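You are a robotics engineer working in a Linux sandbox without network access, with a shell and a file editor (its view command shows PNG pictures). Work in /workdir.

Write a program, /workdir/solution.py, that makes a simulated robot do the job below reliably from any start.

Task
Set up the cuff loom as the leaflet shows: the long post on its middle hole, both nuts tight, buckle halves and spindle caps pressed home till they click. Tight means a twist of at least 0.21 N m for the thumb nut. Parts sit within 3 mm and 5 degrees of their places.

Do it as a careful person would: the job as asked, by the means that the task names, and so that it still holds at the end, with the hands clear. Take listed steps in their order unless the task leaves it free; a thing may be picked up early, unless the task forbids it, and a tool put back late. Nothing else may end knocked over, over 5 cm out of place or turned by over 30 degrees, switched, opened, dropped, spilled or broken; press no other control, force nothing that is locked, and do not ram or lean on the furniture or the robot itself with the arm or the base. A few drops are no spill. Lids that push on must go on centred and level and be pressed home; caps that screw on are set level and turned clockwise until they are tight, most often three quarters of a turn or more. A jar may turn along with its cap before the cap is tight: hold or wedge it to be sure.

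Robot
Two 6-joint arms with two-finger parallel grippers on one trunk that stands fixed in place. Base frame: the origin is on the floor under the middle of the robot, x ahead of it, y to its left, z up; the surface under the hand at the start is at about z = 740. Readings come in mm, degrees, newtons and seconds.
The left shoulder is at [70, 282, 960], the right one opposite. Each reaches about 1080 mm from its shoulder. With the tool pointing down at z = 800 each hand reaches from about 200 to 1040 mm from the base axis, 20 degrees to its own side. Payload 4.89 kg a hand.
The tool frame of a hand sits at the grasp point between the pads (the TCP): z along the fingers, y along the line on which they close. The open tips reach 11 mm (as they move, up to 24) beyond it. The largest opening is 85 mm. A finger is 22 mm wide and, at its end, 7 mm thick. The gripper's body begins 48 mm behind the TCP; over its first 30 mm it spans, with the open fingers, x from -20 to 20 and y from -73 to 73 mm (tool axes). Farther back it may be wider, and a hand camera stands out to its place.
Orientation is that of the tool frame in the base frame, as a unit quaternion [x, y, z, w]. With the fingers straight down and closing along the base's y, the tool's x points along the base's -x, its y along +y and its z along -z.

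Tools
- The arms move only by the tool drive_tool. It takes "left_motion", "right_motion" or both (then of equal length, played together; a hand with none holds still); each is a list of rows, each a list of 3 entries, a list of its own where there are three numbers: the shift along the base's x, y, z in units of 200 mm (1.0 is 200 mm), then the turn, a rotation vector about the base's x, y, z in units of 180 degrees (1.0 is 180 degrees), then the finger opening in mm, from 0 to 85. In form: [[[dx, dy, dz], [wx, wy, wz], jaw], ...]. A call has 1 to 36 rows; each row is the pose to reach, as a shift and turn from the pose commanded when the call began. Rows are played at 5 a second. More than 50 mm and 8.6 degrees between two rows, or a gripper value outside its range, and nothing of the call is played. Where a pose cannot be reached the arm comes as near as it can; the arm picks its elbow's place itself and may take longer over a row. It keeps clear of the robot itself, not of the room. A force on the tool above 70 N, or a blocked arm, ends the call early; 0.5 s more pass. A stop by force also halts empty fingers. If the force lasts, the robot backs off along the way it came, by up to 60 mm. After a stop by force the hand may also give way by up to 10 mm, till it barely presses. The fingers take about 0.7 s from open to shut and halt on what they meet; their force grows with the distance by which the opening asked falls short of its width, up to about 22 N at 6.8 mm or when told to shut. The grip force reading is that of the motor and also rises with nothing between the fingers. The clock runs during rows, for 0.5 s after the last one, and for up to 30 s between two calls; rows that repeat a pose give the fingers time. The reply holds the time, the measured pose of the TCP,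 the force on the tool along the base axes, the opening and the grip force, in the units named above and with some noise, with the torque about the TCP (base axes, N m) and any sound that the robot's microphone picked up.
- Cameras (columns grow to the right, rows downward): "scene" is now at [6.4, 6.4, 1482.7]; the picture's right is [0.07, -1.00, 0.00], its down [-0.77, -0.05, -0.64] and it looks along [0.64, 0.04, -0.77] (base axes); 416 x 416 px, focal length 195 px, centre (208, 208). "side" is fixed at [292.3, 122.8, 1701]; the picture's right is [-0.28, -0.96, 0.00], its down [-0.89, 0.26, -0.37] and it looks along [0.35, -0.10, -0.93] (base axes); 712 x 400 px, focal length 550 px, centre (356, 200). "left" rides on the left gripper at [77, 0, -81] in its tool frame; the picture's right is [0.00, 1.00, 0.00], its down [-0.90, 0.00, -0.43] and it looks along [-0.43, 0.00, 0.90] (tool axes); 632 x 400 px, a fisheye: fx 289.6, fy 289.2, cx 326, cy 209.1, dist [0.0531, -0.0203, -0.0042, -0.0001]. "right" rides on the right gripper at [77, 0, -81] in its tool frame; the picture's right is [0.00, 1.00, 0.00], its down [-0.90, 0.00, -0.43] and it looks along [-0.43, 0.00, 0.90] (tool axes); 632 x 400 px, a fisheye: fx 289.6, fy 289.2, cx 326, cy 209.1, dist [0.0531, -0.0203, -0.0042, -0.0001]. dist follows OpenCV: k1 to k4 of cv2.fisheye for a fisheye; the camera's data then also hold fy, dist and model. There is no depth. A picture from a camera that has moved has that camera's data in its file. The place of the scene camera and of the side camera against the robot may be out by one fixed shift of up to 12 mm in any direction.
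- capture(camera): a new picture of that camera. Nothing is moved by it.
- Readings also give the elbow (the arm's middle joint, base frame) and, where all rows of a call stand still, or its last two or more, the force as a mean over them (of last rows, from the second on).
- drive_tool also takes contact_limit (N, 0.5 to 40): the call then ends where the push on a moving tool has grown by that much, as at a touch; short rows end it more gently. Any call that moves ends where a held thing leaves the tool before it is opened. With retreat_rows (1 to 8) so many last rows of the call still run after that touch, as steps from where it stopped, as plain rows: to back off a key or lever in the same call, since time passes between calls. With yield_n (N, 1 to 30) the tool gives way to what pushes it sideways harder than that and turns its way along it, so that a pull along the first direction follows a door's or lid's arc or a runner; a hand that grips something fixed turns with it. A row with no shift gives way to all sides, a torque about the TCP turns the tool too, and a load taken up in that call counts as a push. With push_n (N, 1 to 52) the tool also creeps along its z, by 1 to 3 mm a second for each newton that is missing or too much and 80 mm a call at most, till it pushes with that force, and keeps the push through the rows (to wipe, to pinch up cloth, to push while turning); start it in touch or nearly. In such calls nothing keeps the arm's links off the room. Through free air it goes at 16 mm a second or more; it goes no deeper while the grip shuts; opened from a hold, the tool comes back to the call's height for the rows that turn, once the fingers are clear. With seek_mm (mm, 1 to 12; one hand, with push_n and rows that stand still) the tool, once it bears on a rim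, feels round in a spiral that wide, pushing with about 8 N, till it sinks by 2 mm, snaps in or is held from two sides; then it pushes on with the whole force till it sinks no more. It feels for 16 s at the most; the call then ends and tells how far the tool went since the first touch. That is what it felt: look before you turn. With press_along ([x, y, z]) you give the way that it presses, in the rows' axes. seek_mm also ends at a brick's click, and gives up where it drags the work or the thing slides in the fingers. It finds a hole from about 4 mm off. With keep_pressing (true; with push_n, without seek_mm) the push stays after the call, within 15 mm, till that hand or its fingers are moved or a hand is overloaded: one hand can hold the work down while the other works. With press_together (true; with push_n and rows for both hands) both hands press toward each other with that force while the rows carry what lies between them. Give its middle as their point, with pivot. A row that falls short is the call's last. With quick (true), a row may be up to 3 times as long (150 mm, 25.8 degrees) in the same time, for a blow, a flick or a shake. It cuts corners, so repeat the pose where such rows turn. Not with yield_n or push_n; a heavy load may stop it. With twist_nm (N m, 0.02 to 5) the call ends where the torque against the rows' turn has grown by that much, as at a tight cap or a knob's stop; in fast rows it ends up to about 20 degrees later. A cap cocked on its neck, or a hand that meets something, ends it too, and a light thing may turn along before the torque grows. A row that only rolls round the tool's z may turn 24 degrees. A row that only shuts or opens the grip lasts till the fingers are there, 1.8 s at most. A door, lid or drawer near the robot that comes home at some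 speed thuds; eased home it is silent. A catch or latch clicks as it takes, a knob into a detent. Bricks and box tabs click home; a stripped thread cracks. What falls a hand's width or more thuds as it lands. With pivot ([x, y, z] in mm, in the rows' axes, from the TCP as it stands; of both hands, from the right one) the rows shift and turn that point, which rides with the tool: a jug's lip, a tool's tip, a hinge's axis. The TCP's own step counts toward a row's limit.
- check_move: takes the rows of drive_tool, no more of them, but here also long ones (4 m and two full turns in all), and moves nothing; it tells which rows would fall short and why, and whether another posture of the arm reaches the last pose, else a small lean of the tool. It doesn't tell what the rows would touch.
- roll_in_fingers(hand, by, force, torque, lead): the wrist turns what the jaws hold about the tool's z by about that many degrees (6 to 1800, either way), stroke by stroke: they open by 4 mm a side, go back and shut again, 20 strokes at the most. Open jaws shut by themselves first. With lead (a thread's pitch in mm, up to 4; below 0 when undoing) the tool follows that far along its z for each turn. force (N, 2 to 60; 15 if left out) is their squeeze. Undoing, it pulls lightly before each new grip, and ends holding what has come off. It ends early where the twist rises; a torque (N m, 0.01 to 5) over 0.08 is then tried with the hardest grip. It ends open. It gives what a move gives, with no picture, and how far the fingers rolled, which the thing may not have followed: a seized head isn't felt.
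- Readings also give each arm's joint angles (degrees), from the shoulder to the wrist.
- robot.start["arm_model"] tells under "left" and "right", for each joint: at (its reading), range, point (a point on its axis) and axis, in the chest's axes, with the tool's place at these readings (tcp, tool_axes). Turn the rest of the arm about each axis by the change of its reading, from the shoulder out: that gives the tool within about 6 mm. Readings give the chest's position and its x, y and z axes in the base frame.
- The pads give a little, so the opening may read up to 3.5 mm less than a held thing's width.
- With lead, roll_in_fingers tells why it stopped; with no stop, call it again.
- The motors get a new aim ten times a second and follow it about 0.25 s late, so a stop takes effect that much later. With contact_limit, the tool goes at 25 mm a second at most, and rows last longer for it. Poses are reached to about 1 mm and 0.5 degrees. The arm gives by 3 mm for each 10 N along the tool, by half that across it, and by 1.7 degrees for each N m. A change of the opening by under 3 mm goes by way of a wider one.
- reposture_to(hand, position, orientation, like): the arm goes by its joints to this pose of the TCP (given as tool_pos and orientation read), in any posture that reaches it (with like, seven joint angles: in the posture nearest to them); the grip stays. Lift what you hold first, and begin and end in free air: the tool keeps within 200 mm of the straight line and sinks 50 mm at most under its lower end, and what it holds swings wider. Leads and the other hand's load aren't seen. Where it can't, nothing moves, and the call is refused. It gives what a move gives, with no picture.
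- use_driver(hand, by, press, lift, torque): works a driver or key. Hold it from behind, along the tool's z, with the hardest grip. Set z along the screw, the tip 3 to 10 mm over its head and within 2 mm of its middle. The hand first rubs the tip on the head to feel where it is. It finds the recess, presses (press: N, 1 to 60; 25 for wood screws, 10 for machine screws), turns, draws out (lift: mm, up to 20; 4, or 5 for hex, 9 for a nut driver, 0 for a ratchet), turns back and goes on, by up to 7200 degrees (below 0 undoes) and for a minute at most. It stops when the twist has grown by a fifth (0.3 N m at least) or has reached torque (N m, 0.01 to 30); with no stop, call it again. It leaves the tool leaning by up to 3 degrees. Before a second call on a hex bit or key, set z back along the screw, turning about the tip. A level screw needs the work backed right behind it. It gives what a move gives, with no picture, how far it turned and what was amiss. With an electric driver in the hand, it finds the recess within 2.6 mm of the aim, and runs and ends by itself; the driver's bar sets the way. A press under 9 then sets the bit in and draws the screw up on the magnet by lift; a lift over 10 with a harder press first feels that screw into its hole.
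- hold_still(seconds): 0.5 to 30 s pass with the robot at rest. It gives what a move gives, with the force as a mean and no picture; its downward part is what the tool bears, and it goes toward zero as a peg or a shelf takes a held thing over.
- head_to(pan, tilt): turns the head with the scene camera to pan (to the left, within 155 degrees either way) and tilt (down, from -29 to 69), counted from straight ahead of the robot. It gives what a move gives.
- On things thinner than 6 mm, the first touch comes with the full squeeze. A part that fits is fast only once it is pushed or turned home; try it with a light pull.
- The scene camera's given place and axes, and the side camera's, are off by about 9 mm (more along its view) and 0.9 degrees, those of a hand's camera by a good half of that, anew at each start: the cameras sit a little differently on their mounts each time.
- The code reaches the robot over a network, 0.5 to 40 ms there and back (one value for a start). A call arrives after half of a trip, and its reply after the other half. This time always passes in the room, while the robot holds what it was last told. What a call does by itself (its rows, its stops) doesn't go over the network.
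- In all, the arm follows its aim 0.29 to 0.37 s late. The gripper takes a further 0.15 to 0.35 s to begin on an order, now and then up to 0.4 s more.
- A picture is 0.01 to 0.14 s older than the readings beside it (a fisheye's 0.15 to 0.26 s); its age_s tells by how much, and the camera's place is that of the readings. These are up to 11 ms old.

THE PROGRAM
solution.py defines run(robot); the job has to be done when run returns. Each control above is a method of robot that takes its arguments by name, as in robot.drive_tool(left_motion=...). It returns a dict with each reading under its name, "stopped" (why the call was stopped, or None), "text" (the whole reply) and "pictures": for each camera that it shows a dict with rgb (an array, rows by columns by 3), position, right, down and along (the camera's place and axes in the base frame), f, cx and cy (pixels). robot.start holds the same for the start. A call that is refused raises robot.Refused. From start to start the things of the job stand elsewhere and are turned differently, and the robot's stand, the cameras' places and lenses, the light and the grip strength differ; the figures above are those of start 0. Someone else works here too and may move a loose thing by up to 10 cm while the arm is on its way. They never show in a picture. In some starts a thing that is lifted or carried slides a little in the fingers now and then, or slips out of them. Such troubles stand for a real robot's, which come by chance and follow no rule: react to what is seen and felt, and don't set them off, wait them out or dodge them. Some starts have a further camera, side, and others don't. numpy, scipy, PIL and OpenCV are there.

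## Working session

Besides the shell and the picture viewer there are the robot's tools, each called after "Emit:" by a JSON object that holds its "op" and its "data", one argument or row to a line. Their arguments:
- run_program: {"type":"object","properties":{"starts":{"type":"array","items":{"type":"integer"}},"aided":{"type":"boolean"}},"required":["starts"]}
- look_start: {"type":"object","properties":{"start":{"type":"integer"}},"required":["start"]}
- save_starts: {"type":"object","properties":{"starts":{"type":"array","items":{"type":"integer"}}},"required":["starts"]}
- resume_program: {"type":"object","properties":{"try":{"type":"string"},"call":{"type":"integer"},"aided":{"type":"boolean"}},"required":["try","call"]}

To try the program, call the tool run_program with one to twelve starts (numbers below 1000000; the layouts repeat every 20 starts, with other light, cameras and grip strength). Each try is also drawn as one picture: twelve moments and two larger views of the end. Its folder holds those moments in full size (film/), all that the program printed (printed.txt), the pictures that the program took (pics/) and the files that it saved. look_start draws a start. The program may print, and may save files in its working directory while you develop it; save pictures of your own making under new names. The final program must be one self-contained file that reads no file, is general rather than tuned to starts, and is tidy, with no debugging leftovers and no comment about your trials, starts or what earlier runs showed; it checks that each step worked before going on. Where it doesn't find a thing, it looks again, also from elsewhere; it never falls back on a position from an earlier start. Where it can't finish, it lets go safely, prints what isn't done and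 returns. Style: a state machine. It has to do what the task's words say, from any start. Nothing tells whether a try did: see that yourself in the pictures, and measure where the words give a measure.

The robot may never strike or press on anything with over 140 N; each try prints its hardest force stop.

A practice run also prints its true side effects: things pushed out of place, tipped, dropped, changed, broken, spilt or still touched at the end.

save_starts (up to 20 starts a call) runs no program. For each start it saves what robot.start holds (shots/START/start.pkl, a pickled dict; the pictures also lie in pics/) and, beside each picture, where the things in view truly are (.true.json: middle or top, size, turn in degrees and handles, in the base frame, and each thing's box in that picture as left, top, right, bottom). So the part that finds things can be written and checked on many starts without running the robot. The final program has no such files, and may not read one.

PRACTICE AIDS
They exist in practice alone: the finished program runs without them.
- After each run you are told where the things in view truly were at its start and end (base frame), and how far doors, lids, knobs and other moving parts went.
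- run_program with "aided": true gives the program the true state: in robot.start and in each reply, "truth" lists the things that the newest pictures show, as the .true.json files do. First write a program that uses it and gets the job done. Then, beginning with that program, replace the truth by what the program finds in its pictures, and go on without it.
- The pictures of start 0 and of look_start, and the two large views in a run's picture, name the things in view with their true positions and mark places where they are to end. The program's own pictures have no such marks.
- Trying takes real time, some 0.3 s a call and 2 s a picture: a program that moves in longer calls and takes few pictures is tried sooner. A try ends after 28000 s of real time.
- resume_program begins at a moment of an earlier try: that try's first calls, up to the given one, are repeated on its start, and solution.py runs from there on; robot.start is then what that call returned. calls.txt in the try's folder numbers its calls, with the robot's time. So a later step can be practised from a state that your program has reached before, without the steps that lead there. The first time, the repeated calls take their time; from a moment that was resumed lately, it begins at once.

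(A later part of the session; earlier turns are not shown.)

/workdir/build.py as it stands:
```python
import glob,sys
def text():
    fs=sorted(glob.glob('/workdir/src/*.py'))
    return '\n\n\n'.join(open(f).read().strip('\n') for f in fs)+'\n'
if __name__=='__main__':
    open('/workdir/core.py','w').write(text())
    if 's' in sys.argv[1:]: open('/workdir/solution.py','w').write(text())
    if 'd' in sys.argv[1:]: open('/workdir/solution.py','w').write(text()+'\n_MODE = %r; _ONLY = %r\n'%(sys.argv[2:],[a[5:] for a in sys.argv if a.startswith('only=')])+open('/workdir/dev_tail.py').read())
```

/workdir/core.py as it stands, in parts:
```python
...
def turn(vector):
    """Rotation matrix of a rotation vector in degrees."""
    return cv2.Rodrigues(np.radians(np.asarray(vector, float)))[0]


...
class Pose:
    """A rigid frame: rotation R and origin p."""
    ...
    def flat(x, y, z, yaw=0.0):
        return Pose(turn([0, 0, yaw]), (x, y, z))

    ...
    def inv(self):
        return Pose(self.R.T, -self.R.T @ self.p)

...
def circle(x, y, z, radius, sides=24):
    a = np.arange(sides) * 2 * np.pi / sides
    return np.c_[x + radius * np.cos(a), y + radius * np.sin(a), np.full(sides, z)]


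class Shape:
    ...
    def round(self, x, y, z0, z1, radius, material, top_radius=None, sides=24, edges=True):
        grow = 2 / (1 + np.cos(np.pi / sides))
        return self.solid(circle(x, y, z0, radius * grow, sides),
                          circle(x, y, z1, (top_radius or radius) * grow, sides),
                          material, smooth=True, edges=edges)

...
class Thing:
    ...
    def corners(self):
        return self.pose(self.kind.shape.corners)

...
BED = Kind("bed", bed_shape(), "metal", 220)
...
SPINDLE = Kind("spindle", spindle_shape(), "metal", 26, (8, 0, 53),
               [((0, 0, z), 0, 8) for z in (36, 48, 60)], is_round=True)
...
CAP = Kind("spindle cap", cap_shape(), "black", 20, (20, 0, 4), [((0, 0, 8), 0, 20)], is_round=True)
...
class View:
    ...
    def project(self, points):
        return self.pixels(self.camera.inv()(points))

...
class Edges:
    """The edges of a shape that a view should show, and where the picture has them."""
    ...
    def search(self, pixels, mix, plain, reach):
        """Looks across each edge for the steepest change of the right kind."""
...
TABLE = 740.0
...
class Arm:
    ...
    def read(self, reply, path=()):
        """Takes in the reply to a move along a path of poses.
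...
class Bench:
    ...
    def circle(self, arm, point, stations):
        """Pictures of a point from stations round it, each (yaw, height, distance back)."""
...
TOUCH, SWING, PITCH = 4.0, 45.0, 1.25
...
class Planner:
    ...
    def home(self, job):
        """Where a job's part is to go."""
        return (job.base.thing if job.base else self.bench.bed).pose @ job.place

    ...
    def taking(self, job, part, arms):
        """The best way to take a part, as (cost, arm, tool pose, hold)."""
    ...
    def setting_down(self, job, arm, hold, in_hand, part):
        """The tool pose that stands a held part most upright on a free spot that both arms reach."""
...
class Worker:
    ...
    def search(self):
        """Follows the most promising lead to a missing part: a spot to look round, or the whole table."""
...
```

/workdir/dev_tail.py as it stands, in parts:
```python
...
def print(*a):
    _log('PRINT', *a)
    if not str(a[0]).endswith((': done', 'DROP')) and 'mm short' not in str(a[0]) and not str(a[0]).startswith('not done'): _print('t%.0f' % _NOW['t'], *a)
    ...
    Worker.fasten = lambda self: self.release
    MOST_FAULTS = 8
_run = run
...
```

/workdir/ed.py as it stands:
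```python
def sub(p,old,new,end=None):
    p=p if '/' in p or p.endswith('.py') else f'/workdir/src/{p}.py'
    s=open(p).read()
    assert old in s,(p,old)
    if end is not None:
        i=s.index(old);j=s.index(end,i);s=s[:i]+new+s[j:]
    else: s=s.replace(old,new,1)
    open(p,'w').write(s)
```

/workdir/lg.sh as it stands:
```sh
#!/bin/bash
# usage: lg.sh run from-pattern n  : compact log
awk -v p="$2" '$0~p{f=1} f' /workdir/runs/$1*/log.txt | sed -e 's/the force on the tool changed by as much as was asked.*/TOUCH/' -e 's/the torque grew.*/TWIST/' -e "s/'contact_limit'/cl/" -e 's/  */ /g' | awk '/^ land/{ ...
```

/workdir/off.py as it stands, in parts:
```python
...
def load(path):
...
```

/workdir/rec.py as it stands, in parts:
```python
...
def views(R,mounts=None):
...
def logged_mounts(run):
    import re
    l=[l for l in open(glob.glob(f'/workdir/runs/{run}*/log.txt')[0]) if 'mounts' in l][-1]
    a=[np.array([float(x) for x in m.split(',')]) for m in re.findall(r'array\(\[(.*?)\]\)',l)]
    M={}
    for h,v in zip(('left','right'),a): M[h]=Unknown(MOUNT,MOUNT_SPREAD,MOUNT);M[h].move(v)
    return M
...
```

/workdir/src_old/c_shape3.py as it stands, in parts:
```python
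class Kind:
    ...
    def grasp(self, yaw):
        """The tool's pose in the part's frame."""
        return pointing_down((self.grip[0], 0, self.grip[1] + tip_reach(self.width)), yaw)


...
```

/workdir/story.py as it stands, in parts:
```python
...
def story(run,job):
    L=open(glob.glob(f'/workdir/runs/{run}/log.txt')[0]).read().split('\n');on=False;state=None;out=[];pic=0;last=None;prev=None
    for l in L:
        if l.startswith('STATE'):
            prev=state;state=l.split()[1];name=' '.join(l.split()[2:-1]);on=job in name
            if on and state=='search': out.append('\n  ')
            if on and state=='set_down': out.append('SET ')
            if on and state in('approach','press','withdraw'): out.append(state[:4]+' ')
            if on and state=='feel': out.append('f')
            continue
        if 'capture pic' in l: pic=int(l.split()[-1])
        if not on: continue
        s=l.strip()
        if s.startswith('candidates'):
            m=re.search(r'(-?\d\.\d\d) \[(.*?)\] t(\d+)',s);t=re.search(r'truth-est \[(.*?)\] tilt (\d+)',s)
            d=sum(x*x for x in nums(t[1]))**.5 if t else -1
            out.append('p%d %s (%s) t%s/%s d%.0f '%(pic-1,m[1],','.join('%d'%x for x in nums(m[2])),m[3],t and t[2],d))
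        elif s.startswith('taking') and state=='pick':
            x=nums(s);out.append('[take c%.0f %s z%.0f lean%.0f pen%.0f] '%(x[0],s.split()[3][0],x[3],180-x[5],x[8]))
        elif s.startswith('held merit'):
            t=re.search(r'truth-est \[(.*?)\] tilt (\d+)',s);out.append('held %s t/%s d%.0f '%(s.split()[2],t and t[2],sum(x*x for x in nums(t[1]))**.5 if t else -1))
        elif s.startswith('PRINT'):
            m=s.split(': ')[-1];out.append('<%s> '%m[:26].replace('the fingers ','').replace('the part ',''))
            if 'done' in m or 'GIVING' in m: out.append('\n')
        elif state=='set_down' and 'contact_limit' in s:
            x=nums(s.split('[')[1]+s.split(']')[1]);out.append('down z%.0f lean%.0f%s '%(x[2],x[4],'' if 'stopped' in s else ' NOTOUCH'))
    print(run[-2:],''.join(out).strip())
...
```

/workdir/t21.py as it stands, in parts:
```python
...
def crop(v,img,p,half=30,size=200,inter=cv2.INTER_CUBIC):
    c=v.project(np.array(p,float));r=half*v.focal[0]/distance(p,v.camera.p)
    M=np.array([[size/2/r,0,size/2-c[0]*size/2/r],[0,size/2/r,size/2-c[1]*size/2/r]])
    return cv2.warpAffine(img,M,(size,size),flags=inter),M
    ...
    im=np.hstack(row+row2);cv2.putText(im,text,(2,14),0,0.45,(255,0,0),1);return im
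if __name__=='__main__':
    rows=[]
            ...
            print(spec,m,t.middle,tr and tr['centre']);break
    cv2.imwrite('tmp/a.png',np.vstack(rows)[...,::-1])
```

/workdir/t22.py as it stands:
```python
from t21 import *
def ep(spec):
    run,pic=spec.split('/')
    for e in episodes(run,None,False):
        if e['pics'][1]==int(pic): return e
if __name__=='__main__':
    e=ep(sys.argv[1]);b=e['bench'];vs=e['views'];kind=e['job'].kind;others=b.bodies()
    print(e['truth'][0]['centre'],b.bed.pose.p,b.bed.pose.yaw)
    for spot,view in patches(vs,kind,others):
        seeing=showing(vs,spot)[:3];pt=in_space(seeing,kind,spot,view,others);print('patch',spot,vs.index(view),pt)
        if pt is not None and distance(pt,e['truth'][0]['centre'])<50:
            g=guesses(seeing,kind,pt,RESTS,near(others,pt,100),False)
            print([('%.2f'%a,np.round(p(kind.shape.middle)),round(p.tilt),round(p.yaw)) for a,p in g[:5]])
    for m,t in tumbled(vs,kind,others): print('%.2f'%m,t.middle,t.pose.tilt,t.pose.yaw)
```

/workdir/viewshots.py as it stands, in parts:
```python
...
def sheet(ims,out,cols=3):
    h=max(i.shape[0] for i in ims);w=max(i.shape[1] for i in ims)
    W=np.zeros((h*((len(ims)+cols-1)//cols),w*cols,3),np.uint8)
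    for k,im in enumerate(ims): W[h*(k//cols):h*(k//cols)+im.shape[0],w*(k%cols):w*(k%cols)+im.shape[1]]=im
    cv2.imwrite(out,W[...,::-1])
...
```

```bash
cd /workdir && python3 - <<'E'
from ed import sub
sub('i_work','> 0.6 * job.force)','> TOUCH)')
E
python3 build.py; cat > t34.py <<'E'
from t22 import *
e=ep('021_start61/20');b=e['bench'];w=e['w'];pl=w.planner
for job in (w.jobs[2],w.jobs[10]):
  kind=job.kind
  if kind is CAP: job.base.thing=Thing(SPINDLE,pl.home(job.base))
  for tilt in (180,135,114,88,35):
    R=turn([0,tilt,0]);z=TABLE-(kind.shape.corners@R.T)[:,2].min()
    part=Thing(kind,Pose(turn([0,0,40])@R,(360,0,z)));b.loose.append(part)
    c,arm,tool,hold=pl.taking(job,part,w.arms);b.loose.remove(part)
    t2=pl.setting_down(job,arm,hold,hold.grasp.inv(),part);P=t2@hold.grasp.inv()
    print(kind.name,tilt,'cost %.0f lean %.0f w %.0f -> lean %.0f part tilt %.0f fall %.1f'%(c,180-tool.tilt,hold.width,180-t2.tilt,P.tilt,P(kind.shape.corners)[:,2].min()-TABLE))
E
python3 t34.py; for r in 022_start* 023_start* 024_start*; do :; done; for d in runs/022_start* runs/023_start* runs/024_start*; do r=$(basename $d); for j in "nut of" "cap of"; do if grep -q "STATE set_down $j" $d/log.txt && ! grep -q deaf $d/log.txt; then python3 story.py $r "$j" | cut -c1-400; fi; done; done
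```

```text
thumb nut 180 cost 82 lean 40 w 30 -> lean 60 part tilt 80 fall 3.5
thumb nut 135 cost 57 lean 60 w 30 -> lean 42 part tilt 33 fall 3.8
thumb nut 114 cost 45 lean 59 w 30 -> lean 42 part tilt 13 fall 6.2
thumb nut 88 cost 32 lean 33 w 30 -> lean 54 part tilt 1 fall 6.6
thumb nut 35 cost 21 lean 35 w 30 -> lean 0 part tilt 0 fall 0.0
spindle cap 180 cost 79 lean 40 w 20 -> lean 60 part tilt 80 fall 5.6
spindle cap 135 cost 58 lean 60 w 20 -> lean 42 part tilt 33 fall 3.0
spindle cap 114 cost 47 lean 34 w 20 -> lean 60 part tilt 20 fall 5.8
spindle cap 88 cost 32 lean 33 w 20 -> lean 39 part tilt 16 fall 4.3
spindle cap 35 cost 2 lean 35 w 20 -> lean 0 part tilt 0 fall 0.0
79 [take c2 l z771 lean0 pen0] held 0.94 t/0 d1 appr fpres <done> 
[take c1 r z771 lean0 pen0] <slipped out of th> 
  p22 0.94 (465,-171,753) t87/90 d1 [take c34 r z769 lean32 pen10] SET held 0.89 t/7 d2 down z764 lean54 
  p27 0.90 (342,20,746) t1/0 d1 [take c1 r z770 lean1 pen0] held 0.92 t/1 d1 appr fpres <done>
```

```bash
cd /workdir && sed -i 's/^    MOST_FAULTS = 8$/    MOST_FAULTS = 8; PATIENCE = 1900/' dev_tail.py && python3 build.py d drop deaf only=nut only=cap jobs=2,3,6,7,10,11 && tail -c 300 solution.py >/dev/null; grep -n "^_MODE" solution.py
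```

```text
1925:_MODE = ['drop', 'deaf', 'only=nut', 'only=cap', 'jobs=2,3,6,7,10,11']; _ONLY = ['nut', 'cap']
```

Emit:
{"op": "run_program", "data": {
  "starts": [91,92,93,94,95,96,97,98],
  "aided": true
}}

```text
start 91: the program ran to its end; ended at 916 s after 281 calls; force stops 0; side effects: none; picture: runs/025_start91/film.png
truly, at the start (base frame, mm): cuff loom bed middle [654.0, -100.0, 761.0], turned -90.0 degrees; short post middle [754.0, -302.0, 770.0], turned 70.0 degrees; long post middle [725.0, 58.0, 770.0], turned -87.0 degrees; bobbin spindle middle [798.0, -74.0, 781.0], turned 90.0 degrees; orange bobbin middle [749.0, 208.0, 762.0], turned 7.0 degrees; bobbin spindle middle [798.0, -126.0, 781.0], turned 90.0 degrees; green bobbin middle [866.0, -355.0, 762.0], turned 13.0 degrees; red buckle tongue middle [679.0, -424.0, 746.0], turned -6.0 degrees; red buckle socket middle [656.0, 160.0, 746.0], turned -173.0 degrees; thumb nut middle [811.0, 123.0, 747.0], turned 1.0 degrees; thumb nut middle [396.0, -198.0, 747.0], turned 85.0 degrees; spindle cap middle [821.0, 187.0, 749.0], turned 56.0 degrees; spindle cap middle [536.0, -338.0, 749.0], turned -122.0 degrees; pin block middle [623.0, -510.0, 752.0], turned -78.0 degrees; guide plate middle [728.0, -500.0, 745.0], turned -98.0 degrees; ball post middle [743.0, -585.0, 756.0], turned -90.0 degrees
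truly, at the end (base frame, mm): cuff loom bed middle [654.0, -100.0, 761.0], turned -90.0 degrees; short post middle [754.0, -302.0, 770.0], turned 70.0 degrees; long post middle [725.0, 58.0, 770.0], turned -87.0 degrees; bobbin spindle middle [698.0, -144.0, 782.0], turned 91.0 degrees; orange bobbin middle [749.0, 208.0, 762.0], turned 7.0 degrees; bobbin spindle middle [698.0, -54.0, 782.0], turned 90.0 degrees; green bobbin middle [866.0, -355.0, 762.0], turned 13.0 degrees; red buckle tongue middle [679.0, -424.0, 746.0], turned -6.0 degrees; red buckle socket middle [656.0, 160.0, 746.0], turned -173.0 degrees; thumb nut middle [623.0, -265.0, 781.0], turned 93.0 degrees; thumb nut middle [622.0, 85.0, 781.0], turned -157.0 degrees; spindle cap middle [698.0, -144.0, 818.0], turned 55.0 degrees; spindle cap middle [698.0, -54.0, 818.0], turned -59.0 degrees; yellow sample bracelet middle [406.0, 503.0, 749.0], turned -128.0 degrees; teal tier middle [543.0, 500.0, 761.0], turned -86.0 degrees; pink tier middle [398.0, 380.0, 761.0], turned -102.0 degrees
t333 nut of the short post: the fingers closed to 0 mm, not on the part
real 1449 s, sim 916 s, calls 281, pics 71

start 92: the program ran to its end; ended at 677 s after 232 calls; force stops 0; side effects: none; picture: runs/025_start92/film.png
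truly, at the start (base frame, mm): cuff loom bed middle [579.0, 61.0, 761.0], turned -85.0 degrees; short post middle [721.0, -130.0, 770.0], turned 81.0 degrees; long post middle [735.0, 174.0, 770.0], turned -81.0 degrees; bobbin spindle middle [798.0, 76.0, 781.0], turned 90.0 degrees; orange bobbin middle [817.0, 218.0, 762.0], turned 115.0 degrees; bobbin spindle middle [798.0, 24.0, 781.0], turned 90.0 degrees; green bobbin middle [704.0, -227.0, 762.0], turned -176.0 degrees; red buckle tongue middle [625.0, -263.0, 746.0], turned -20.0 degrees; red buckle socket middle [571.0, 371.0, 746.0], turned -166.0 degrees; thumb nut middle [740.0, 300.0, 747.0], turned -165.0 degrees; thumb nut middle [553.0, -228.0, 747.0], turned -129.0 degrees; spindle cap middle [651.0, 316.0, 749.0], turned -160.0 degrees; spindle cap middle [811.0, -86.0, 749.0], turned -170.0 degrees; pin block middle [623.0, -360.0, 752.0], turned -78.0 degrees; purple sample bracelet middle [522.0, 527.0, 749.0], turned 132.0 degrees; white sample bracelet middle [644.0, 523.0, 749.0], turned -58.0 degrees
truly, at the end (base frame, mm): cuff loom bed middle [578.0, 61.0, 761.0], turned -85.0 degrees; short post middle [721.0, -130.0, 770.0], turned 81.0 degrees; long post middle [735.0, 174.0, 770.0], turned -81.0 degrees; bobbin spindle middle [618.0, 109.0, 782.0], turned 85.0 degrees; orange bobbin middle [817.0, 218.0, 762.0], turned 115.0 degrees; bobbin spindle middle [626.0, 20.0, 782.0], turned 85.0 degrees; green bobbin middle [704.0, -227.0, 762.0], turned -176.0 degrees; red buckle tongue middle [625.0, -263.0, 746.0], turned -20.0 degrees; red buckle socket middle [571.0, 371.0, 746.0], turned -166.0 degrees; thumb nut middle [532.0, 242.0, 781.0], turned 100.0 degrees; thumb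 nut middle [561.0, -106.0, 781.0], turned -18.0 degrees; spindle cap middle [618.0, 109.0, 818.0], turned -79.0 degrees; spindle cap middle [626.0, 20.0, 818.0], turned -134.0 degrees; pink tier middle [398.0, 530.0, 761.0], turned -103.0 degrees; purple sample bracelet middle [522.0, 527.0, 749.0], turned 132.0 degrees; yellow sample bracelet middle [406.0, 653.0, 749.0], turned -128.0 degrees
t211 nut of the long post: the part slipped out of the fingers
real 1063 s, sim 677 s, calls 232, pics 59

start 93: the program ran to its end; ended at 486 s after 186 calls; force stops 0; side effects: none; picture: runs/025_start93/film.png
truly, at the start (base frame, mm): cuff loom bed middle [554.0, -50.0, 761.0], turned -90.0 degrees; short post middle [619.0, -207.0, 770.0], turned 93.0 degrees; long post middle [644.0, 176.0, 770.0], turned -89.0 degrees; bobbin spindle middle [698.0, -24.0, 781.0], turned 90.0 degrees; orange bobbin middle [717.0, 55.0, 762.0], turned -34.0 degrees; bobbin spindle middle [698.0, -76.0, 781.0], turned 90.0 degrees; green bobbin middle [722.0, -138.0, 762.0], turned -36.0 degrees; red buckle tongue middle [497.0, -333.0, 746.0], turned -5.0 degrees; red buckle socket middle [480.0, 231.0, 746.0], turned -168.0 degrees; thumb nut middle [337.0, -6.0, 747.0], turned -122.0 degrees; thumb nut middle [739.0, -300.0, 747.0], turned -152.0 degrees; spindle cap middle [777.0, 157.0, 749.0], turned 74.0 degrees; spindle cap middle [670.0, -217.0, 749.0], turned 0.0 degrees; guide plate middle [628.0, -450.0, 745.0], turned -98.0 degrees; pin block middle [523.0, -460.0, 752.0], turned -78.0 degrees; white sample bracelet middle [544.0, 423.0, 749.0], turned -58.0 degrees
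truly, at the end (base frame, mm): cuff loom bed middle [554.0, -50.0, 761.0], turned -90.0 degrees; short post middle [619.0, -207.0, 770.0], turned 93.0 degrees; long post middle [644.0, 176.0, 770.0], turned -89.0 degrees; bobbin spindle middle [598.0, -94.0, 782.0], turned 90.0 degrees; orange bobbin middle [717.0, 55.0, 762.0], turned -34.0 degrees; bobbin spindle middle [597.0, -4.0, 782.0], turned 90.0 degrees; green bobbin middle [722.0, -138.0, 762.0], turned -36.0 degrees; red buckle tongue middle [497.0, -333.0, 746.0], turned -5.0 degrees; red buckle socket middle [480.0, 231.0, 746.0], turned -168.0 degrees; thumb nut middle [522.0, 135.0, 781.0], turned 143.0 degrees; thumb nut middle [523.0, -215.0, 781.0], turned -54.0 degrees; spindle cap middle [598.0, -94.0, 818.0], turned 7.0 degrees; spindle cap middle [597.0, -4.0, 818.0], turned -9.0 degrees; teal tier middle [443.0, 550.0, 761.0], turned -86.0 degrees; pin block middle [523.0, -460.0, 752.0], turned -78.0 degrees; purple sample bracelet middle [421.0, 427.0, 749.0], turned 132.0 degrees
real 779 s, sim 486 s, calls 186, pics 44

start 94: the program ran to its end; ended at 866 s after 268 calls; force stops 0; side effects: none; picture: runs/025_start94/film.png
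truly, at the start (base frame, mm): cuff loom bed middle [553.0, 100.0, 761.0], turned -88.0 degrees; short post middle [678.0, -71.0, 770.0], turned 81.0 degrees; long post middle [684.0, 312.0, 770.0], turned -101.0 degrees; bobbin spindle middle [748.0, 126.0, 781.0], turned 90.0 degrees; orange bobbin middle [767.0, 440.0, 762.0], turned 168.0 degrees; bobbin spindle middle [748.0, 74.0, 781.0], turned 90.0 degrees; green bobbin middle [801.0, -106.0, 762.0], turned 176.0 degrees; red buckle tongue middle [495.0, -207.0, 746.0], turned 3.0 degrees; red buckle socket middle [512.0, 415.0, 746.0], turned 156.0 degrees; thumb nut middle [766.0, 308.0, 747.0], turned -40.0 degrees; thumb nut middle [665.0, -234.0, 747.0], turned 165.0 degrees; spindle cap middle [672.0, 160.0, 749.0], turned 145.0 degrees; spindle cap middle [691.0, -173.0, 749.0], turned 127.0 degrees; pin block middle [573.0, -310.0, 752.0], turned -78.0 degrees; guide plate middle [678.0, -300.0, 745.0], turned -98.0 degrees; ball post middle [693.0, -385.0, 756.0], turned -90.0 degrees
truly, at the end (base frame, mm): cuff loom bed middle [552.0, 100.0, 761.0], turned -88.0 degrees; short post middle [678.0, -71.0, 770.0], turned 81.0 degrees; long post middle [684.0, 312.0, 770.0], turned -101.0 degrees; bobbin spindle middle [594.0, 146.0, 782.0], turned 92.0 degrees; orange bobbin middle [767.0, 440.0, 762.0], turned 168.0 degrees; bobbin spindle middle [598.0, 56.0, 782.0], turned 92.0 degrees; green bobbin middle [801.0, -106.0, 762.0], turned 176.0 degrees; red buckle tongue middle [495.0, -207.0, 746.0], turned 3.0 degrees; red buckle socket middle [512.0, 415.0, 746.0], turned 156.0 degrees; thumb nut middle [515.0, 284.0, 781.0], turned 60.0 degrees; thumb nut middle [526.0, -66.0, 781.0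], turned -110.0 degrees; spindle cap middle [594.0, 146.0, 818.0], turned 138.0 degrees; spindle cap middle [598.0, 56.0, 818.0], turned -90.0 degrees; frame pin middle [565.0, -592.0, 801.0], turned 90.0 degrees; purple sample bracelet middle [472.0, 577.0, 749.0], turned 132.0 degrees; pink tier middle [348.0, 580.0, 761.0], turned -103.0 degrees
real 1409 s, sim 866 s, calls 268, pics 70

start 95: the program ran to its end; ended at 1055 s after 317 calls; force stops 0; side effects: none; picture: runs/025_start95/film.png
truly, at the start (base frame, mm): cuff loom bed middle [482.0, 50.0, 761.0], turned -92.0 degrees; short post middle [617.0, -50.0, 770.0], turned 89.0 degrees; long post middle [680.0, 199.0, 770.0], turned -110.0 degrees; bobbin spindle middle [698.0, 76.0, 781.0], turned 90.0 degrees; orange bobbin middle [654.0, 316.0, 762.0], turned -8.0 degrees; bobbin spindle middle [698.0, 24.0, 781.0], turned 90.0 degrees; green bobbin middle [731.0, -152.0, 762.0], turned 123.0 degrees; red buckle tongue middle [545.0, -236.0, 746.0], turned -35.0 degrees; red buckle socket middle [561.0, 336.0, 746.0], turned 170.0 degrees; thumb nut middle [403.0, 417.0, 747.0], turned 28.0 degrees; thumb nut middle [416.0, -246.0, 747.0], turned -126.0 degrees; spindle cap middle [442.0, 308.0, 749.0], turned 55.0 degrees; spindle cap middle [684.0, -87.0, 749.0], turned -144.0 degrees; pin block middle [523.0, -360.0, 752.0], turned -78.0 degrees; guide plate middle [628.0, -350.0, 745.0], turned -98.0 degrees; ball post middle [643.0, -435.0, 756.0], turned -90.0 degrees
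truly, at the end (base frame, mm): cuff loom bed middle [482.0, 50.0, 761.0], turned -92.0 degrees; short post middle [617.0, -50.0, 770.0], turned 89.0 degrees; long post middle [680.0, 199.0, 770.0], turned -110.0 degrees; bobbin spindle middle [527.0, 94.0, 782.0], turned 88.0 degrees; orange bobbin middle [654.0, 316.0, 762.0], turned -8.0 degrees; bobbin spindle middle [524.0, 4.0, 782.0], turned 88.0 degrees; green bobbin middle [731.0, -152.0, 762.0], turned 123.0 degrees; red buckle tongue middle [545.0, -236.0, 746.0], turned -35.0 degrees; red buckle socket middle [561.0, 336.0, 746.0], turned 170.0 degrees; thumb nut middle [457.0, 236.0, 781.0], turned -180.0 degrees; thumb nut middle [445.0, -113.0, 781.0], turned -115.0 degrees; spindle cap middle [527.0, 94.0, 818.0], turned -70.0 degrees; spindle cap middle [524.0, 4.0, 818.0], turned -137.0 degrees; frame pin middle [515.0, -642.0, 801.0], turned 90.0 degrees; purple sample bracelet middle [422.0, 527.0, 749.0], turned 132.0 degrees; frame pin middle [550.0, -661.0, 801.0], turned 90.0 degrees
real 1628 s, sim 1055 s, calls 317, pics 83

start 96: the program ran to its end; ended at 1459 s after 455 calls; force stops 0; side effects: none; picture: runs/025_start96/film.png
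truly, at the start (base frame, mm): cuff loom bed middle [578.0, 90.0, 761.0], turned -74.0 degrees; short post middle [754.0, -48.0, 770.0], turned 92.0 degrees; long post middle [720.0, 285.0, 770.0], turned -95.0 degrees; bobbin spindle middle [798.0, 126.0, 781.0], turned 90.0 degrees; orange bobbin middle [801.0, 319.0, 762.0], turned 74.0 degrees; bobbin spindle middle [798.0, 74.0, 781.0], turned 90.0 degrees; green bobbin middle [838.0, -193.0, 762.0], turned 123.0 degrees; red buckle tongue middle [527.0, -184.0, 746.0], turned -26.0 degrees; red buckle socket middle [637.0, 386.0, 746.0], turned -172.0 degrees; thumb nut middle [836.0, 407.0, 747.0], turned 70.0 degrees; thumb nut middle [749.0, -204.0, 747.0], turned 16.0 degrees; spindle cap middle [745.0, 389.0, 749.0], turned -121.0 degrees; spindle cap middle [775.0, 212.0, 749.0], turned -13.0 degrees; pin block middle [623.0, -310.0, 752.0], turned -78.0 degrees; guide plate middle [728.0, -300.0, 745.0], turned -98.0 degrees; ball post middle [743.0, -385.0, 756.0], turned -90.0 degrees
truly, at the end (base frame, mm): cuff loom bed middle [578.0, 90.0, 761.0], turned -74.0 degrees; short post middle [754.0, -48.0, 770.0], turned 92.0 degrees; long post middle [720.0, 285.0, 770.0], turned -95.0 degrees; bobbin spindle middle [607.0, 145.0, 782.0], turned 87.0 degrees; orange bobbin middle [801.0, 319.0, 762.0], turned 74.0 degrees; bobbin spindle middle [632.0, 59.0, 782.0], turned 116.0 degrees; green bobbin middle [838.0, -193.0, 762.0], turned 123.0 degrees; red buckle tongue middle [527.0, -184.0, 746.0], turned -26.0 degrees; red buckle socket middle [634.0, 400.0, 746.0], turned 168.0 degrees; thumb nut middle [495.0, 259.0, 781.0], turned 173.0 degrees; thumb nut middle [595.0, -77.0, 781.0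], turned 83.0 degrees; spindle cap middle [632.0, 59.0, 818.0], turned -33.0 degrees; spindle cap middle [607.0, 145.0, 818.0], turned -9.0 degrees; pink tier middle [398.0, 580.0, 761.0], turned -103.0 degrees; purple sample bracelet middle [522.0, 577.0, 749.0], turned 132.0 degrees; frame pin middle [615.0, -592.0, 801.0], turned 90.0 degrees
t809 spindle of the green bobbin: it doesn't go on
real 2172 s, sim 1459 s, calls 455, pics 115

start 97: the program ran to its end; ended at 822 s after 280 calls; force stops 0; side effects: none; picture: runs/025_start97/film.png
truly, at the start (base frame, mm): cuff loom bed middle [532.0, -13.0, 761.0], turned 179.0 degrees; short post middle [612.0, -190.0, 770.0], turned 117.0 degrees; long post middle [735.0, 222.0, 770.0], turned -82.0 degrees; bobbin spindle middle [798.0, 26.0, 781.0], turned 90.0 degrees; orange bobbin middle [808.0, 242.0, 762.0], turned -85.0 degrees; bobbin spindle middle [798.0, -26.0, 781.0], turned 90.0 degrees; green bobbin middle [721.0, -240.0, 762.0], turned -50.0 degrees; red buckle tongue middle [500.0, -286.0, 746.0], turned -45.0 degrees; red buckle socket middle [574.0, 305.0, 746.0], turned -155.0 degrees; thumb nut middle [543.0, 378.0, 747.0], turned 170.0 degrees; thumb nut middle [750.0, -137.0, 747.0], turned -155.0 degrees; spindle cap middle [647.0, 124.0, 749.0], turned 103.0 degrees; spindle cap middle [801.0, -321.0, 749.0], turned 8.0 degrees; white sample bracelet middle [644.0, 473.0, 749.0], turned -58.0 degrees; pin block middle [623.0, -410.0, 752.0], turned -78.0 degrees; purple sample bracelet middle [522.0, 477.0, 749.0], turned 132.0 degrees
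truly, at the end (base frame, mm): cuff loom bed middle [532.0, -14.0, 761.0], turned 179.0 degrees; short post middle [612.0, -190.0, 770.0], turned 117.0 degrees; long post middle [735.0, 222.0, 770.0], turned -82.0 degrees; bobbin spindle middle [487.0, -57.0, 782.0], turned 89.0 degrees; orange bobbin middle [808.0, 242.0, 762.0], turned -85.0 degrees; bobbin spindle middle [576.0, -58.0, 782.0], turned 89.0 degrees; green bobbin middle [721.0, -240.0, 762.0], turned -50.0 degrees; red buckle tongue middle [500.0, -286.0, 746.0], turned -45.0 degrees; red buckle socket middle [574.0, 305.0, 746.0], turned -155.0 degrees; thumb nut middle [717.0, 15.0, 781.0], turned -159.0 degrees; thumb nut middle [367.0, 20.0, 781.0], turned -145.0 degrees; spindle cap middle [576.0, -58.0, 818.0], turned 109.0 degrees; spindle cap middle [487.0, -57.0, 818.0], turned 9.0 degrees; pink tier middle [398.0, 480.0, 761.0], turned -103.0 degrees; yellow sample bracelet middle [406.0, 603.0, 749.0], turned -128.0 degrees; purple sample bracelet middle [522.0, 477.0, 749.0], turned 132.0 degrees
real 1269 s, sim 822 s, calls 280, pics 65

start 98: the program ran to its end; ended at 1095 s after 327 calls; force stops 0; side effects: none; picture: runs/025_start98/film.png
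truly, at the start (base frame, mm): cuff loom bed middle [654.0, -50.0, 761.0], turned -90.0 degrees; short post middle [748.0, -188.0, 770.0], turned 89.0 degrees; long post middle [764.0, 110.0, 770.0], turned -72.0 degrees; bobbin spindle middle [798.0, -24.0, 781.0], turned 90.0 degrees; orange bobbin middle [705.0, 270.0, 762.0], turned 89.0 degrees; bobbin spindle middle [798.0, -76.0, 781.0], turned 90.0 degrees; green bobbin middle [823.0, -154.0, 762.0], turned -22.0 degrees; red buckle tongue middle [693.0, -316.0, 746.0], turned 5.0 degrees; red buckle socket middle [507.0, 238.0, 746.0], turned -156.0 degrees; thumb nut middle [844.0, 205.0, 747.0], turned -9.0 degrees; thumb nut middle [734.0, -374.0, 747.0], turned 87.0 degrees; spindle cap middle [468.0, 4.0, 749.0], turned 11.0 degrees; spindle cap middle [816.0, -278.0, 749.0], turned 5.0 degrees; pin block middle [623.0, -460.0, 752.0], turned -78.0 degrees; guide plate middle [728.0, -450.0, 745.0], turned -98.0 degrees; ball post middle [743.0, -535.0, 756.0], turned -90.0 degrees
truly, at the end (base frame, mm): cuff loom bed middle [654.0, -50.0, 761.0], turned -90.0 degrees; short post middle [748.0, -188.0, 770.0], turned 89.0 degrees; long post middle [764.0, 110.0, 770.0], turned -72.0 degrees; bobbin spindle middle [698.0, -95.0, 782.0], turned 90.0 degrees; orange bobbin middle [705.0, 270.0, 762.0], turned 89.0 degrees; bobbin spindle middle [698.0, -5.0, 782.0], turned 90.0 degrees; green bobbin middle [823.0, -154.0, 762.0], turned -22.0 degrees; red buckle tongue middle [693.0, -316.0, 746.0], turned 5.0 degrees; red buckle socket middle [507.0, 238.0, 746.0], turned -156.0 degrees; thumb nut middle [623.0, 135.0, 781.0], turned 5.0 degrees; thumb nut middle [623.0, -215.0, 781.0], turned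 -83.0 degrees; spindle cap middle [698.0, -5.0, 818.0], turned -115.0 degrees; spindle cap middle [698.0, -95.0, 818.0], turned 147.0 degrees; yellow sample bracelet middle [406.0, 553.0, 749.0], turned -128.0 degrees; teal tier middle [543.0, 550.0, 761.0], turned -86.0 degrees; pink tier middle [398.0, 430.0, 761.0], turned -103.0 degrees
t967 cap of the green bobbin: the fingers met something on their way to the part
real 1708 s, sim 1095 s, calls 327, pics 87
```

```bash
cd /workdir; python3 story.py 025_start96 "spindle of" | cut -c1-600; for r in 91 94 95 96 98; do python3 story.py 025_start$r "nut of" | grep -c "t1[78][0-9]/"; python3 story.py 025_start$r "cap of" | grep -c "t1[78][0-9]/"; done | tr '\n' ' '; grep -c deaf runs/025*/log.txt | tr '\n' ' '
```

```text
96 [take c2 l z821 lean0 pen0] held 0.64 t/0 d0 appr fffpres <done> 
[take c2 l z821 lean0 pen0] held 0.66 t/0 d6 appr fpres <stopped 7.9 mm short of it> with held 0.62 t/4 d4 appr fpres <stopped 10.2 mm short of i> with held 0.64 t/4 d3 appr fpres <stopped 10.2 mm short of i> with held 0.64 t/4 d4 appr fpres <stopped 9.3 mm short of it> with <it doesn't go on> SET held 0.70 t/7 d5 down z817 lean0 
  p60 0.25 (635,61,786) t6/0 d90 
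  p64 0.37 (629,58,783) t10/0 d90 
  p67 0.51 (403,17,744) t93/95 d4 
  p70 0.30 (281,3,753) t76/95 d122 
  p74 0.10 (635,57,784) t6/0 d93 
  p78 0.43 (801,78,782) t11/0 d206 
  p81 0.55 (403,24,749) t102/95 d8 
  p84 0.87 (402,17,746) t93/95 d2 
  p87 0.74 (401,17,745) t94/95 d2 [take c39 r z763 lean59 pen14] held 0.83 t/1 d2 appr fffpres <done>
1 2 2 0 2 2 3 0 3 0 runs/025_start91/log.txt:0 runs/025_start92/log.txt:0 runs/025_start93/log.txt:0 runs/025_start94/log.txt:0 runs/025_start95/log.txt:0 runs/025_start96/log.txt:0 runs/025_start97/log.txt:2 runs/025_start98/log.txt:0 
```

```bash
cd /workdir && ./lg.sh 025_start96 "STATE locate spindle of the green" 62 210 | grep -v "^STATE feel" | sed -e 's/yaw [-0-9.]* tilt \([0-9.]*\) F/t\1 F/' -e 's/Tz [-0-9.]* //' -e 's/j6 [-0-9.]* //' -e 's/| stopped in row/row/' -e 's/ (.*hand)//'
```

```text
STATE locate spindle of the green bobbin t720
 taking cost 2.2 left [798.1 74.23 821.46] yaw -179.9 tilt 180.0 w 8 24.0 pen 0.0
 #228 l t724 [796.1 73.7 906.1] t0.1 F [0.5 0.2 0.3] w 40.6   land [-1.69 -0.44 1.8 ]
 #229 capture pic 53
 settle locate spindle merit 0.83 [798.08 74.19 744. ] yaw 89.8 tilt 0.0 moved [-0.02 -0.04 0. ] truth-est [-0.08 -0.19 -0.5 ] tilt 0
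 settle locate spindle merit 0.81 [798.01 74.38 744.11] yaw 90.1 tilt 0.3 moved [-0.04 -0.03 0.11] truth-est [-0.06 -0.19 -0.61] tilt 0
STATE pick spindle of the green bobbin t724
 taking cost 2.2 left [798.08 74.19 821.46] yaw 180.0 tilt 180.0 w 8 24.0 pen 0.0
 #230 l t726 [796.1 73.8 906.1] t0.1 F [0.2 0. 0. ] w 23.5   land [-1.67 -0.33 1.53]
 #231 l t730 [798.5 73.5 820.9] t0.1 F [-0.4 -0.3 -0.4] w 23.5 {cl: 4.0}  land [ 0.35 -0.59 -0.5 ]
 #232 l t732 [798.7 73.6 821.7] t0.1 F [-0.3 0. -0.2] w 8.0   land [ 0.46 -0.42 0.25]
 #233 l t734 [797.9 75.6 916.2] t0.1 F [-0.2 -0.5 0.6] w 8.0   land [-0.29 1.33 -1.25]
STATE carry spindle of the green bobbin t734
 #234 l t737 [677.4 56.5 916.1] t0.2 F [-0.1 -0.9 -0.4] w 8.0   land [-0.19 -0.32 -1.38]
STATE aim spindle of the green bobbin t737
 #235 capture pic 54
 settle measure_held spindle merit 0.65 [676.68 56.79 838.37] yaw -3.7 tilt 0.1 moved [-0.11 0.09 -0.03] truth-est [0.33 0.29 0.13] tilt 0
 held merit 0.66 change [-1.78 0.16 5.78] [ 0. -2.64 -0. ] truth-est [-1.58 0.32 5.87] tilt 0
 bed share 0.89 [547.26 81.04 740. ] yaw -73.4 tilt 0.0 moved [-0.08 -0.23 0. ]
STATE approach spindle of the green bobbin t737
 #236 l t739 [634.3 58.4 915.5] t2.6 F [-0.2 0. -0.2] w 8.0   land [ 1.17 -0.59 -1.69]
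 #237 l t743 [632.9 59.3 845.3] t2.6 F [-0.6 -0.7 -0.7] w 8.0 {cl: 4.0}  land [-0.03 0.16 0.24] gap [17.82 0.1 0.3 ]
 #238 l t745 [633.8 59.6 835.4] t2.6 F [-0.7 -0.4 0.1] w 8.0 {cl: 4.0} row 8: TOUCH  land [0.6 0.56 0.03] gap [ 7.92 -0.85 0.33]
STATE press spindle of the green bobbin t745
 #239 l t746 [634.2 59.5 835.4] t2.6 F [-0.2 0.2 1. ] w 8.0 {cl: 7} row 3: TOUCH  land [0.85 0.39 0.3 ] gap [ 7.92 -1.21 0.12]
 #240 l t748 [634.6 59. 835.4] t2.6 F [1. 0. 0.3] w 8.0 {cl: 9} row 4: TOUCH  land [ 1.08 -0.09 0.1 ] gap [ 7.92 -1.45 -0.47]
 #241 l t749 [634.3 58.8 835.4] t2.6 F [ 0.7 -0.2 1.2] w 8.0 {cl: 11} row 4: TOUCH  land [ 0.68 -0.25 0.36] gap [ 7.92 -1.1 -0.58]
PRINT spindle of the green bobbin: stopped 7.9 mm short of its place
STATE withdraw spindle of the green bobbin t749
 #242 l t751 [633.4 59.9 847.2] t2.6 F [ 0.8 0.1 -0.9] w 8.0   land [-0.17 0.72 0.04] gap [19.72 -0.55 0.74]
 #243 l t753 [632.4 60.1 924.8] t2.6 F [-0.7 0. -0.6] w 8.0   land [-1.01 0.79 1.09]
STATE carry spindle of the green bobbin t753
 #244 l t755 [677.9 63.4 924.2] t2.6 F [-0.1 -0.2 -0.7] w 8.0   land [ 0.25 -0.86 0.58]
STATE aim spindle of the green bobbin t755
 #245 capture pic 55
 settle measure_held spindle merit 0.60 [675.68 63.36 840.79] yaw 6.9 tilt 0.1 moved [-1.09 -0.12 0.07] truth-est [-0.75 -0.34 5.71] tilt 4
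 held merit 0.62 change [ 1.38 -0. -1.96] [-0. 1.99 -0. ] truth-est [-0.56 -0.31 3.75] tilt 4
 bed share 0.75 [540.76 102.82 740. ] yaw -73.5 tilt 0.0 moved [ 0.35 -1.23 0. ]
 bed share 0.76 [542.52 96.91 740. ] yaw -73.4 tilt 0.0 moved [-0.17 0.53 0. ]
 bed share 0.78 [544.85 89.07 740. ] yaw -73.4 tilt 0.0 moved [-0.13 0.36 0. ]
 bed share 0.88 [547.2 81.25 740. ] yaw -73.5 tilt 0.0 moved [-0.06 0.2 0. ]
 bed share 0.78 [549.59 73.1 740. ] yaw -73.4 tilt 0.0 moved [ 0.05 -0.27 0. ]
 bed share 0.75 [551.7 66.02 740. ] yaw -73.4 tilt 0.0 moved [-0.13 0.32 0. ]
 bed share 0.73 [553.49 59.96 740. ] yaw -73.4 tilt 0.0 moved [-0.61 1.92 0. ]
STATE approach spindle of the green bobbin t755
 #246 l t757 [632. 57.4 925.1] t0.5 F [-0.3 0.2 -0.5] w 8.0   land [-0.55 -1.69 1.24]
 #247 l t762 [632.5 59.6 843.5] t0.5 F [-0.1 0.4 -0.6] w 8.0 {cl: 4.0}  land [-0.12 0.19 0.39] gap [17.99 -0.08 0.42]
 #248 l t764 [632.7 60.3 835.5] t0.5 F [ 0.5 0.8 -0.1] w 8.0 {cl: 4.0} row 8: TOUCH  land [ 0.05 1.06 -0.03] gap [ 9.99 -0.47 1.03]
STATE press spindle of the green bobbin t764
 #249 l t766 [633.6 59.8 835.6] t0.5 F [0.5 0.1 0. ] w 8.0 {cl: 7} row 3: TOUCH  land [0.81 0.48 0. ] gap [10.09 -1.19 0.29]
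 #250 l t767 [633.6 59.3 835.6] t0.5 F [1.2 0.6 1.1] w 8.0 {cl: 9} row 3: TOUCH  land [ 0.72 -0.01 0.33] gap [10.09 -1.05 -0.19]
 #251 l t768 [632. 59.4 835.7] t0.5 F [0.8 0. 0.4] w 8.0 {cl: 11} row 4: TOUCH  land [-0.73 0.08 0.12] gap [10.19 0.5 0.21]
PRINT spindle of the green bobbin: stopped 10.2 mm short of its place
STATE withdraw spindle of the green bobbin t768
 #252 l t770 [632.2 59.4 845.3] t0.5 F [-0.1 -0.5 -0.1] w 8.0   land [-0.45 0.06 -0.08] gap [19.79 0.27 0.31]
 #253 l t771 [631.6 58.6 920.6] t0.5 F [-0.5 0.3 0. ] w 8.0   land [-0.91 -0.63 -0.78]
STATE carry spindle of the green bobbin t771
 #254 l t774 [676.1 55.8 922.5] t0.7 F [-1.5 0.1 -0.2] w 8.0   land [-1.25 -0.64 0.83]
STATE aim spindle of the green bobbin t774
```

```bash
cd /workdir && cat > t35.py <<'E'
import re,glob
def nums(s): return [float(x) for x in re.findall(r'-?\d+\.?\d*',s)]
import numpy as np,collections
S=collections.defaultdict(list)
for f in sorted(glob.glob('runs/02[0-5]*/log.txt')):
    L=open(f).read().split('\n');prev=None;state=None
    for i,l in enumerate(L):
        if l.startswith('STATE'): state=l.split()[1];name=l.split()[2] if len(l.split())>2 else ''
        if 'capture pic' in l: pic=l.split()[-1]
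        if 'held merit' in l and state=='aim' and 'truth' in l and 'truth' in L[i-1]:
            kind=re.search(r'measure_held (.*) merit',L[i-1])[1]
            m0=nums(L[i-1].split('merit')[1])[0];e0=np.array(nums(L[i-1].split('truth-est')[1])[:3])
            x=nums(l);m=x[0];e=np.array(nums(l.split('truth-est')[1])[:3]);alt=abs(m-m0)>0.005 or np.linalg.norm(e-e0)>0.3
            S[kind].append((f[5:16],pic,m0,m,alt,np.linalg.norm(e0),np.linalg.norm(e),x[1:7],nums(l.split('truth-est')[1])[3]))
for k,v in S.items():
    print(k,len(v),'nominal merit pct',np.percentile([a[2] for a in v],[0,10,50,90]).round(2),'alts',sum(a[4] for a in v))
    for a in v:
        if a[4] and (k=='spindle' or a[6]>2): print('    ',a[0],a[1],'m0 %.2f m %.2f err0 %.1f err %.1f'%(a[2],a[3],a[5],a[6]),np.round(a[7],1)[[0,2,4]],'true tilt',a[8])
E
python3 t35.py
```

```text
short post 38 nominal merit pct [0.76 0.85 0.91 0.93] alts 5
long post 41 nominal merit pct [0.64 0.71 0.91 0.93] alts 11
thumb nut 93 nominal merit pct [0.77 0.87 0.94 0.96] alts 5
     021_start67 60 m0 0.87 m 0.92 err0 2.3 err 3.1 [-1.9  4.3 -2.3] true tilt 0.0
     025_start91 40 m0 0.81 m 0.92 err0 2.1 err 2.4 [-1.   0.7  5.6] true tilt 7.0
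     025_start96 46 m0 0.87 m 0.95 err0 3.2 err 2.8 [ 0.2 -0.1  5.2] true tilt 7.0
buckle tongue 34 nominal merit pct [0.64 0.67 0.78 0.84] alts 2
buckle socket 28 nominal merit pct [0.61 0.71 0.77 0.87] alts 4
spindle 87 nominal merit pct [0.27 0.63 0.72 0.8 ] alts 18
     020_start55 37 m0 0.71 m 0.75 err0 0.5 err 0.5 [-0.2 -0.7 -0.5] true tilt 0.0
     021_start60 88 m0 0.84 m 0.96 err0 0.6 err 0.6 [ 0.6  0.2 -4.8] true tilt 1.0
     021_start61 62 m0 0.76 m 0.80 err0 0.6 err 0.9 [-0.2  1.1 -4.8] true tilt 1.0
     021_start61 69 m0 0.27 m 0.82 err0 2.4 err 1.8 [ 1.4 -2.1  5.7] true tilt 2.0
     021_start62 80 m0 0.72 m 0.77 err0 0.4 err 0.7 [ 1.2  0.8 -2.7] true tilt 2.0
     021_start63 37 m0 0.71 m 0.77 err0 1.7 err 6.1 [ -5.2  -1.3 -11.2] true tilt 1.0
     021_start63 38 m0 0.56 m 0.79 err0 7.9 err 2.4 [ 4.2  4.1 11.9] true tilt 12.0
     021_start64 37 m0 0.38 m 0.61 err0 2.8 err 4.8 [1.  2.3 0.9] true tilt 2.0
     021_start67 67 m0 0.59 m 0.70 err0 5.3 err 0.6 [0.8 5.5 0.2] true tilt 0.0
     021_start67 74 m0 0.64 m 0.65 err0 2.1 err 1.1 [ 0.2 -1.6  0.4] true tilt 0.0
     022_start77 33 m0 0.74 m 0.78 err0 0.5 err 0.7 [-0.5  0.9 -0.2] true tilt 0.0
     024_start81 33 m0 0.57 m 0.57 err0 0.6 err 3.4 [-0.   3.2 -4. ] true tilt 0.0
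     024_start81 34 m0 0.41 m 0.46 err0 3.9 err 2.5 [ 1.3 -1.3  4.1] true tilt 7.0
     025_start96 54 m0 0.65 m 0.66 err0 0.5 err 6.1 [-1.8  5.8 -2.6] true tilt 0.0
     025_start96 55 m0 0.60 m 0.62 err0 5.8 err 3.8 [ 1.4 -2.   2. ] true tilt 4.0
     025_start96 57 m0 0.64 m 0.64 err0 3.7 err 4.3 [ 0.5  0.6 -0.9] true tilt 4.0
     025_start96 90 m0 0.73 m 0.83 err0 1.1 err 1.9 [ 1.3  0.9 -2.3] true tilt 1.0
     025_start97 37 m0 0.77 m 0.78 err0 0.7 err 0.7 [-0.1  0.5 -0.3] true tilt 0.0
orange bobbin 33 nominal merit pct [0.92 0.93 0.95 0.97] alts 0
green bobbin 33 nominal merit pct [0.88 0.94 0.96 0.97] alts 0
spindle cap 113 nominal merit pct [0.69 0.78 0.91 0.96] alts 2
     024_start86 60 m0 0.74 m 0.77 err0 0.2 err 3.4 [-1.7  2.7  6.9] true tilt 2.0
```

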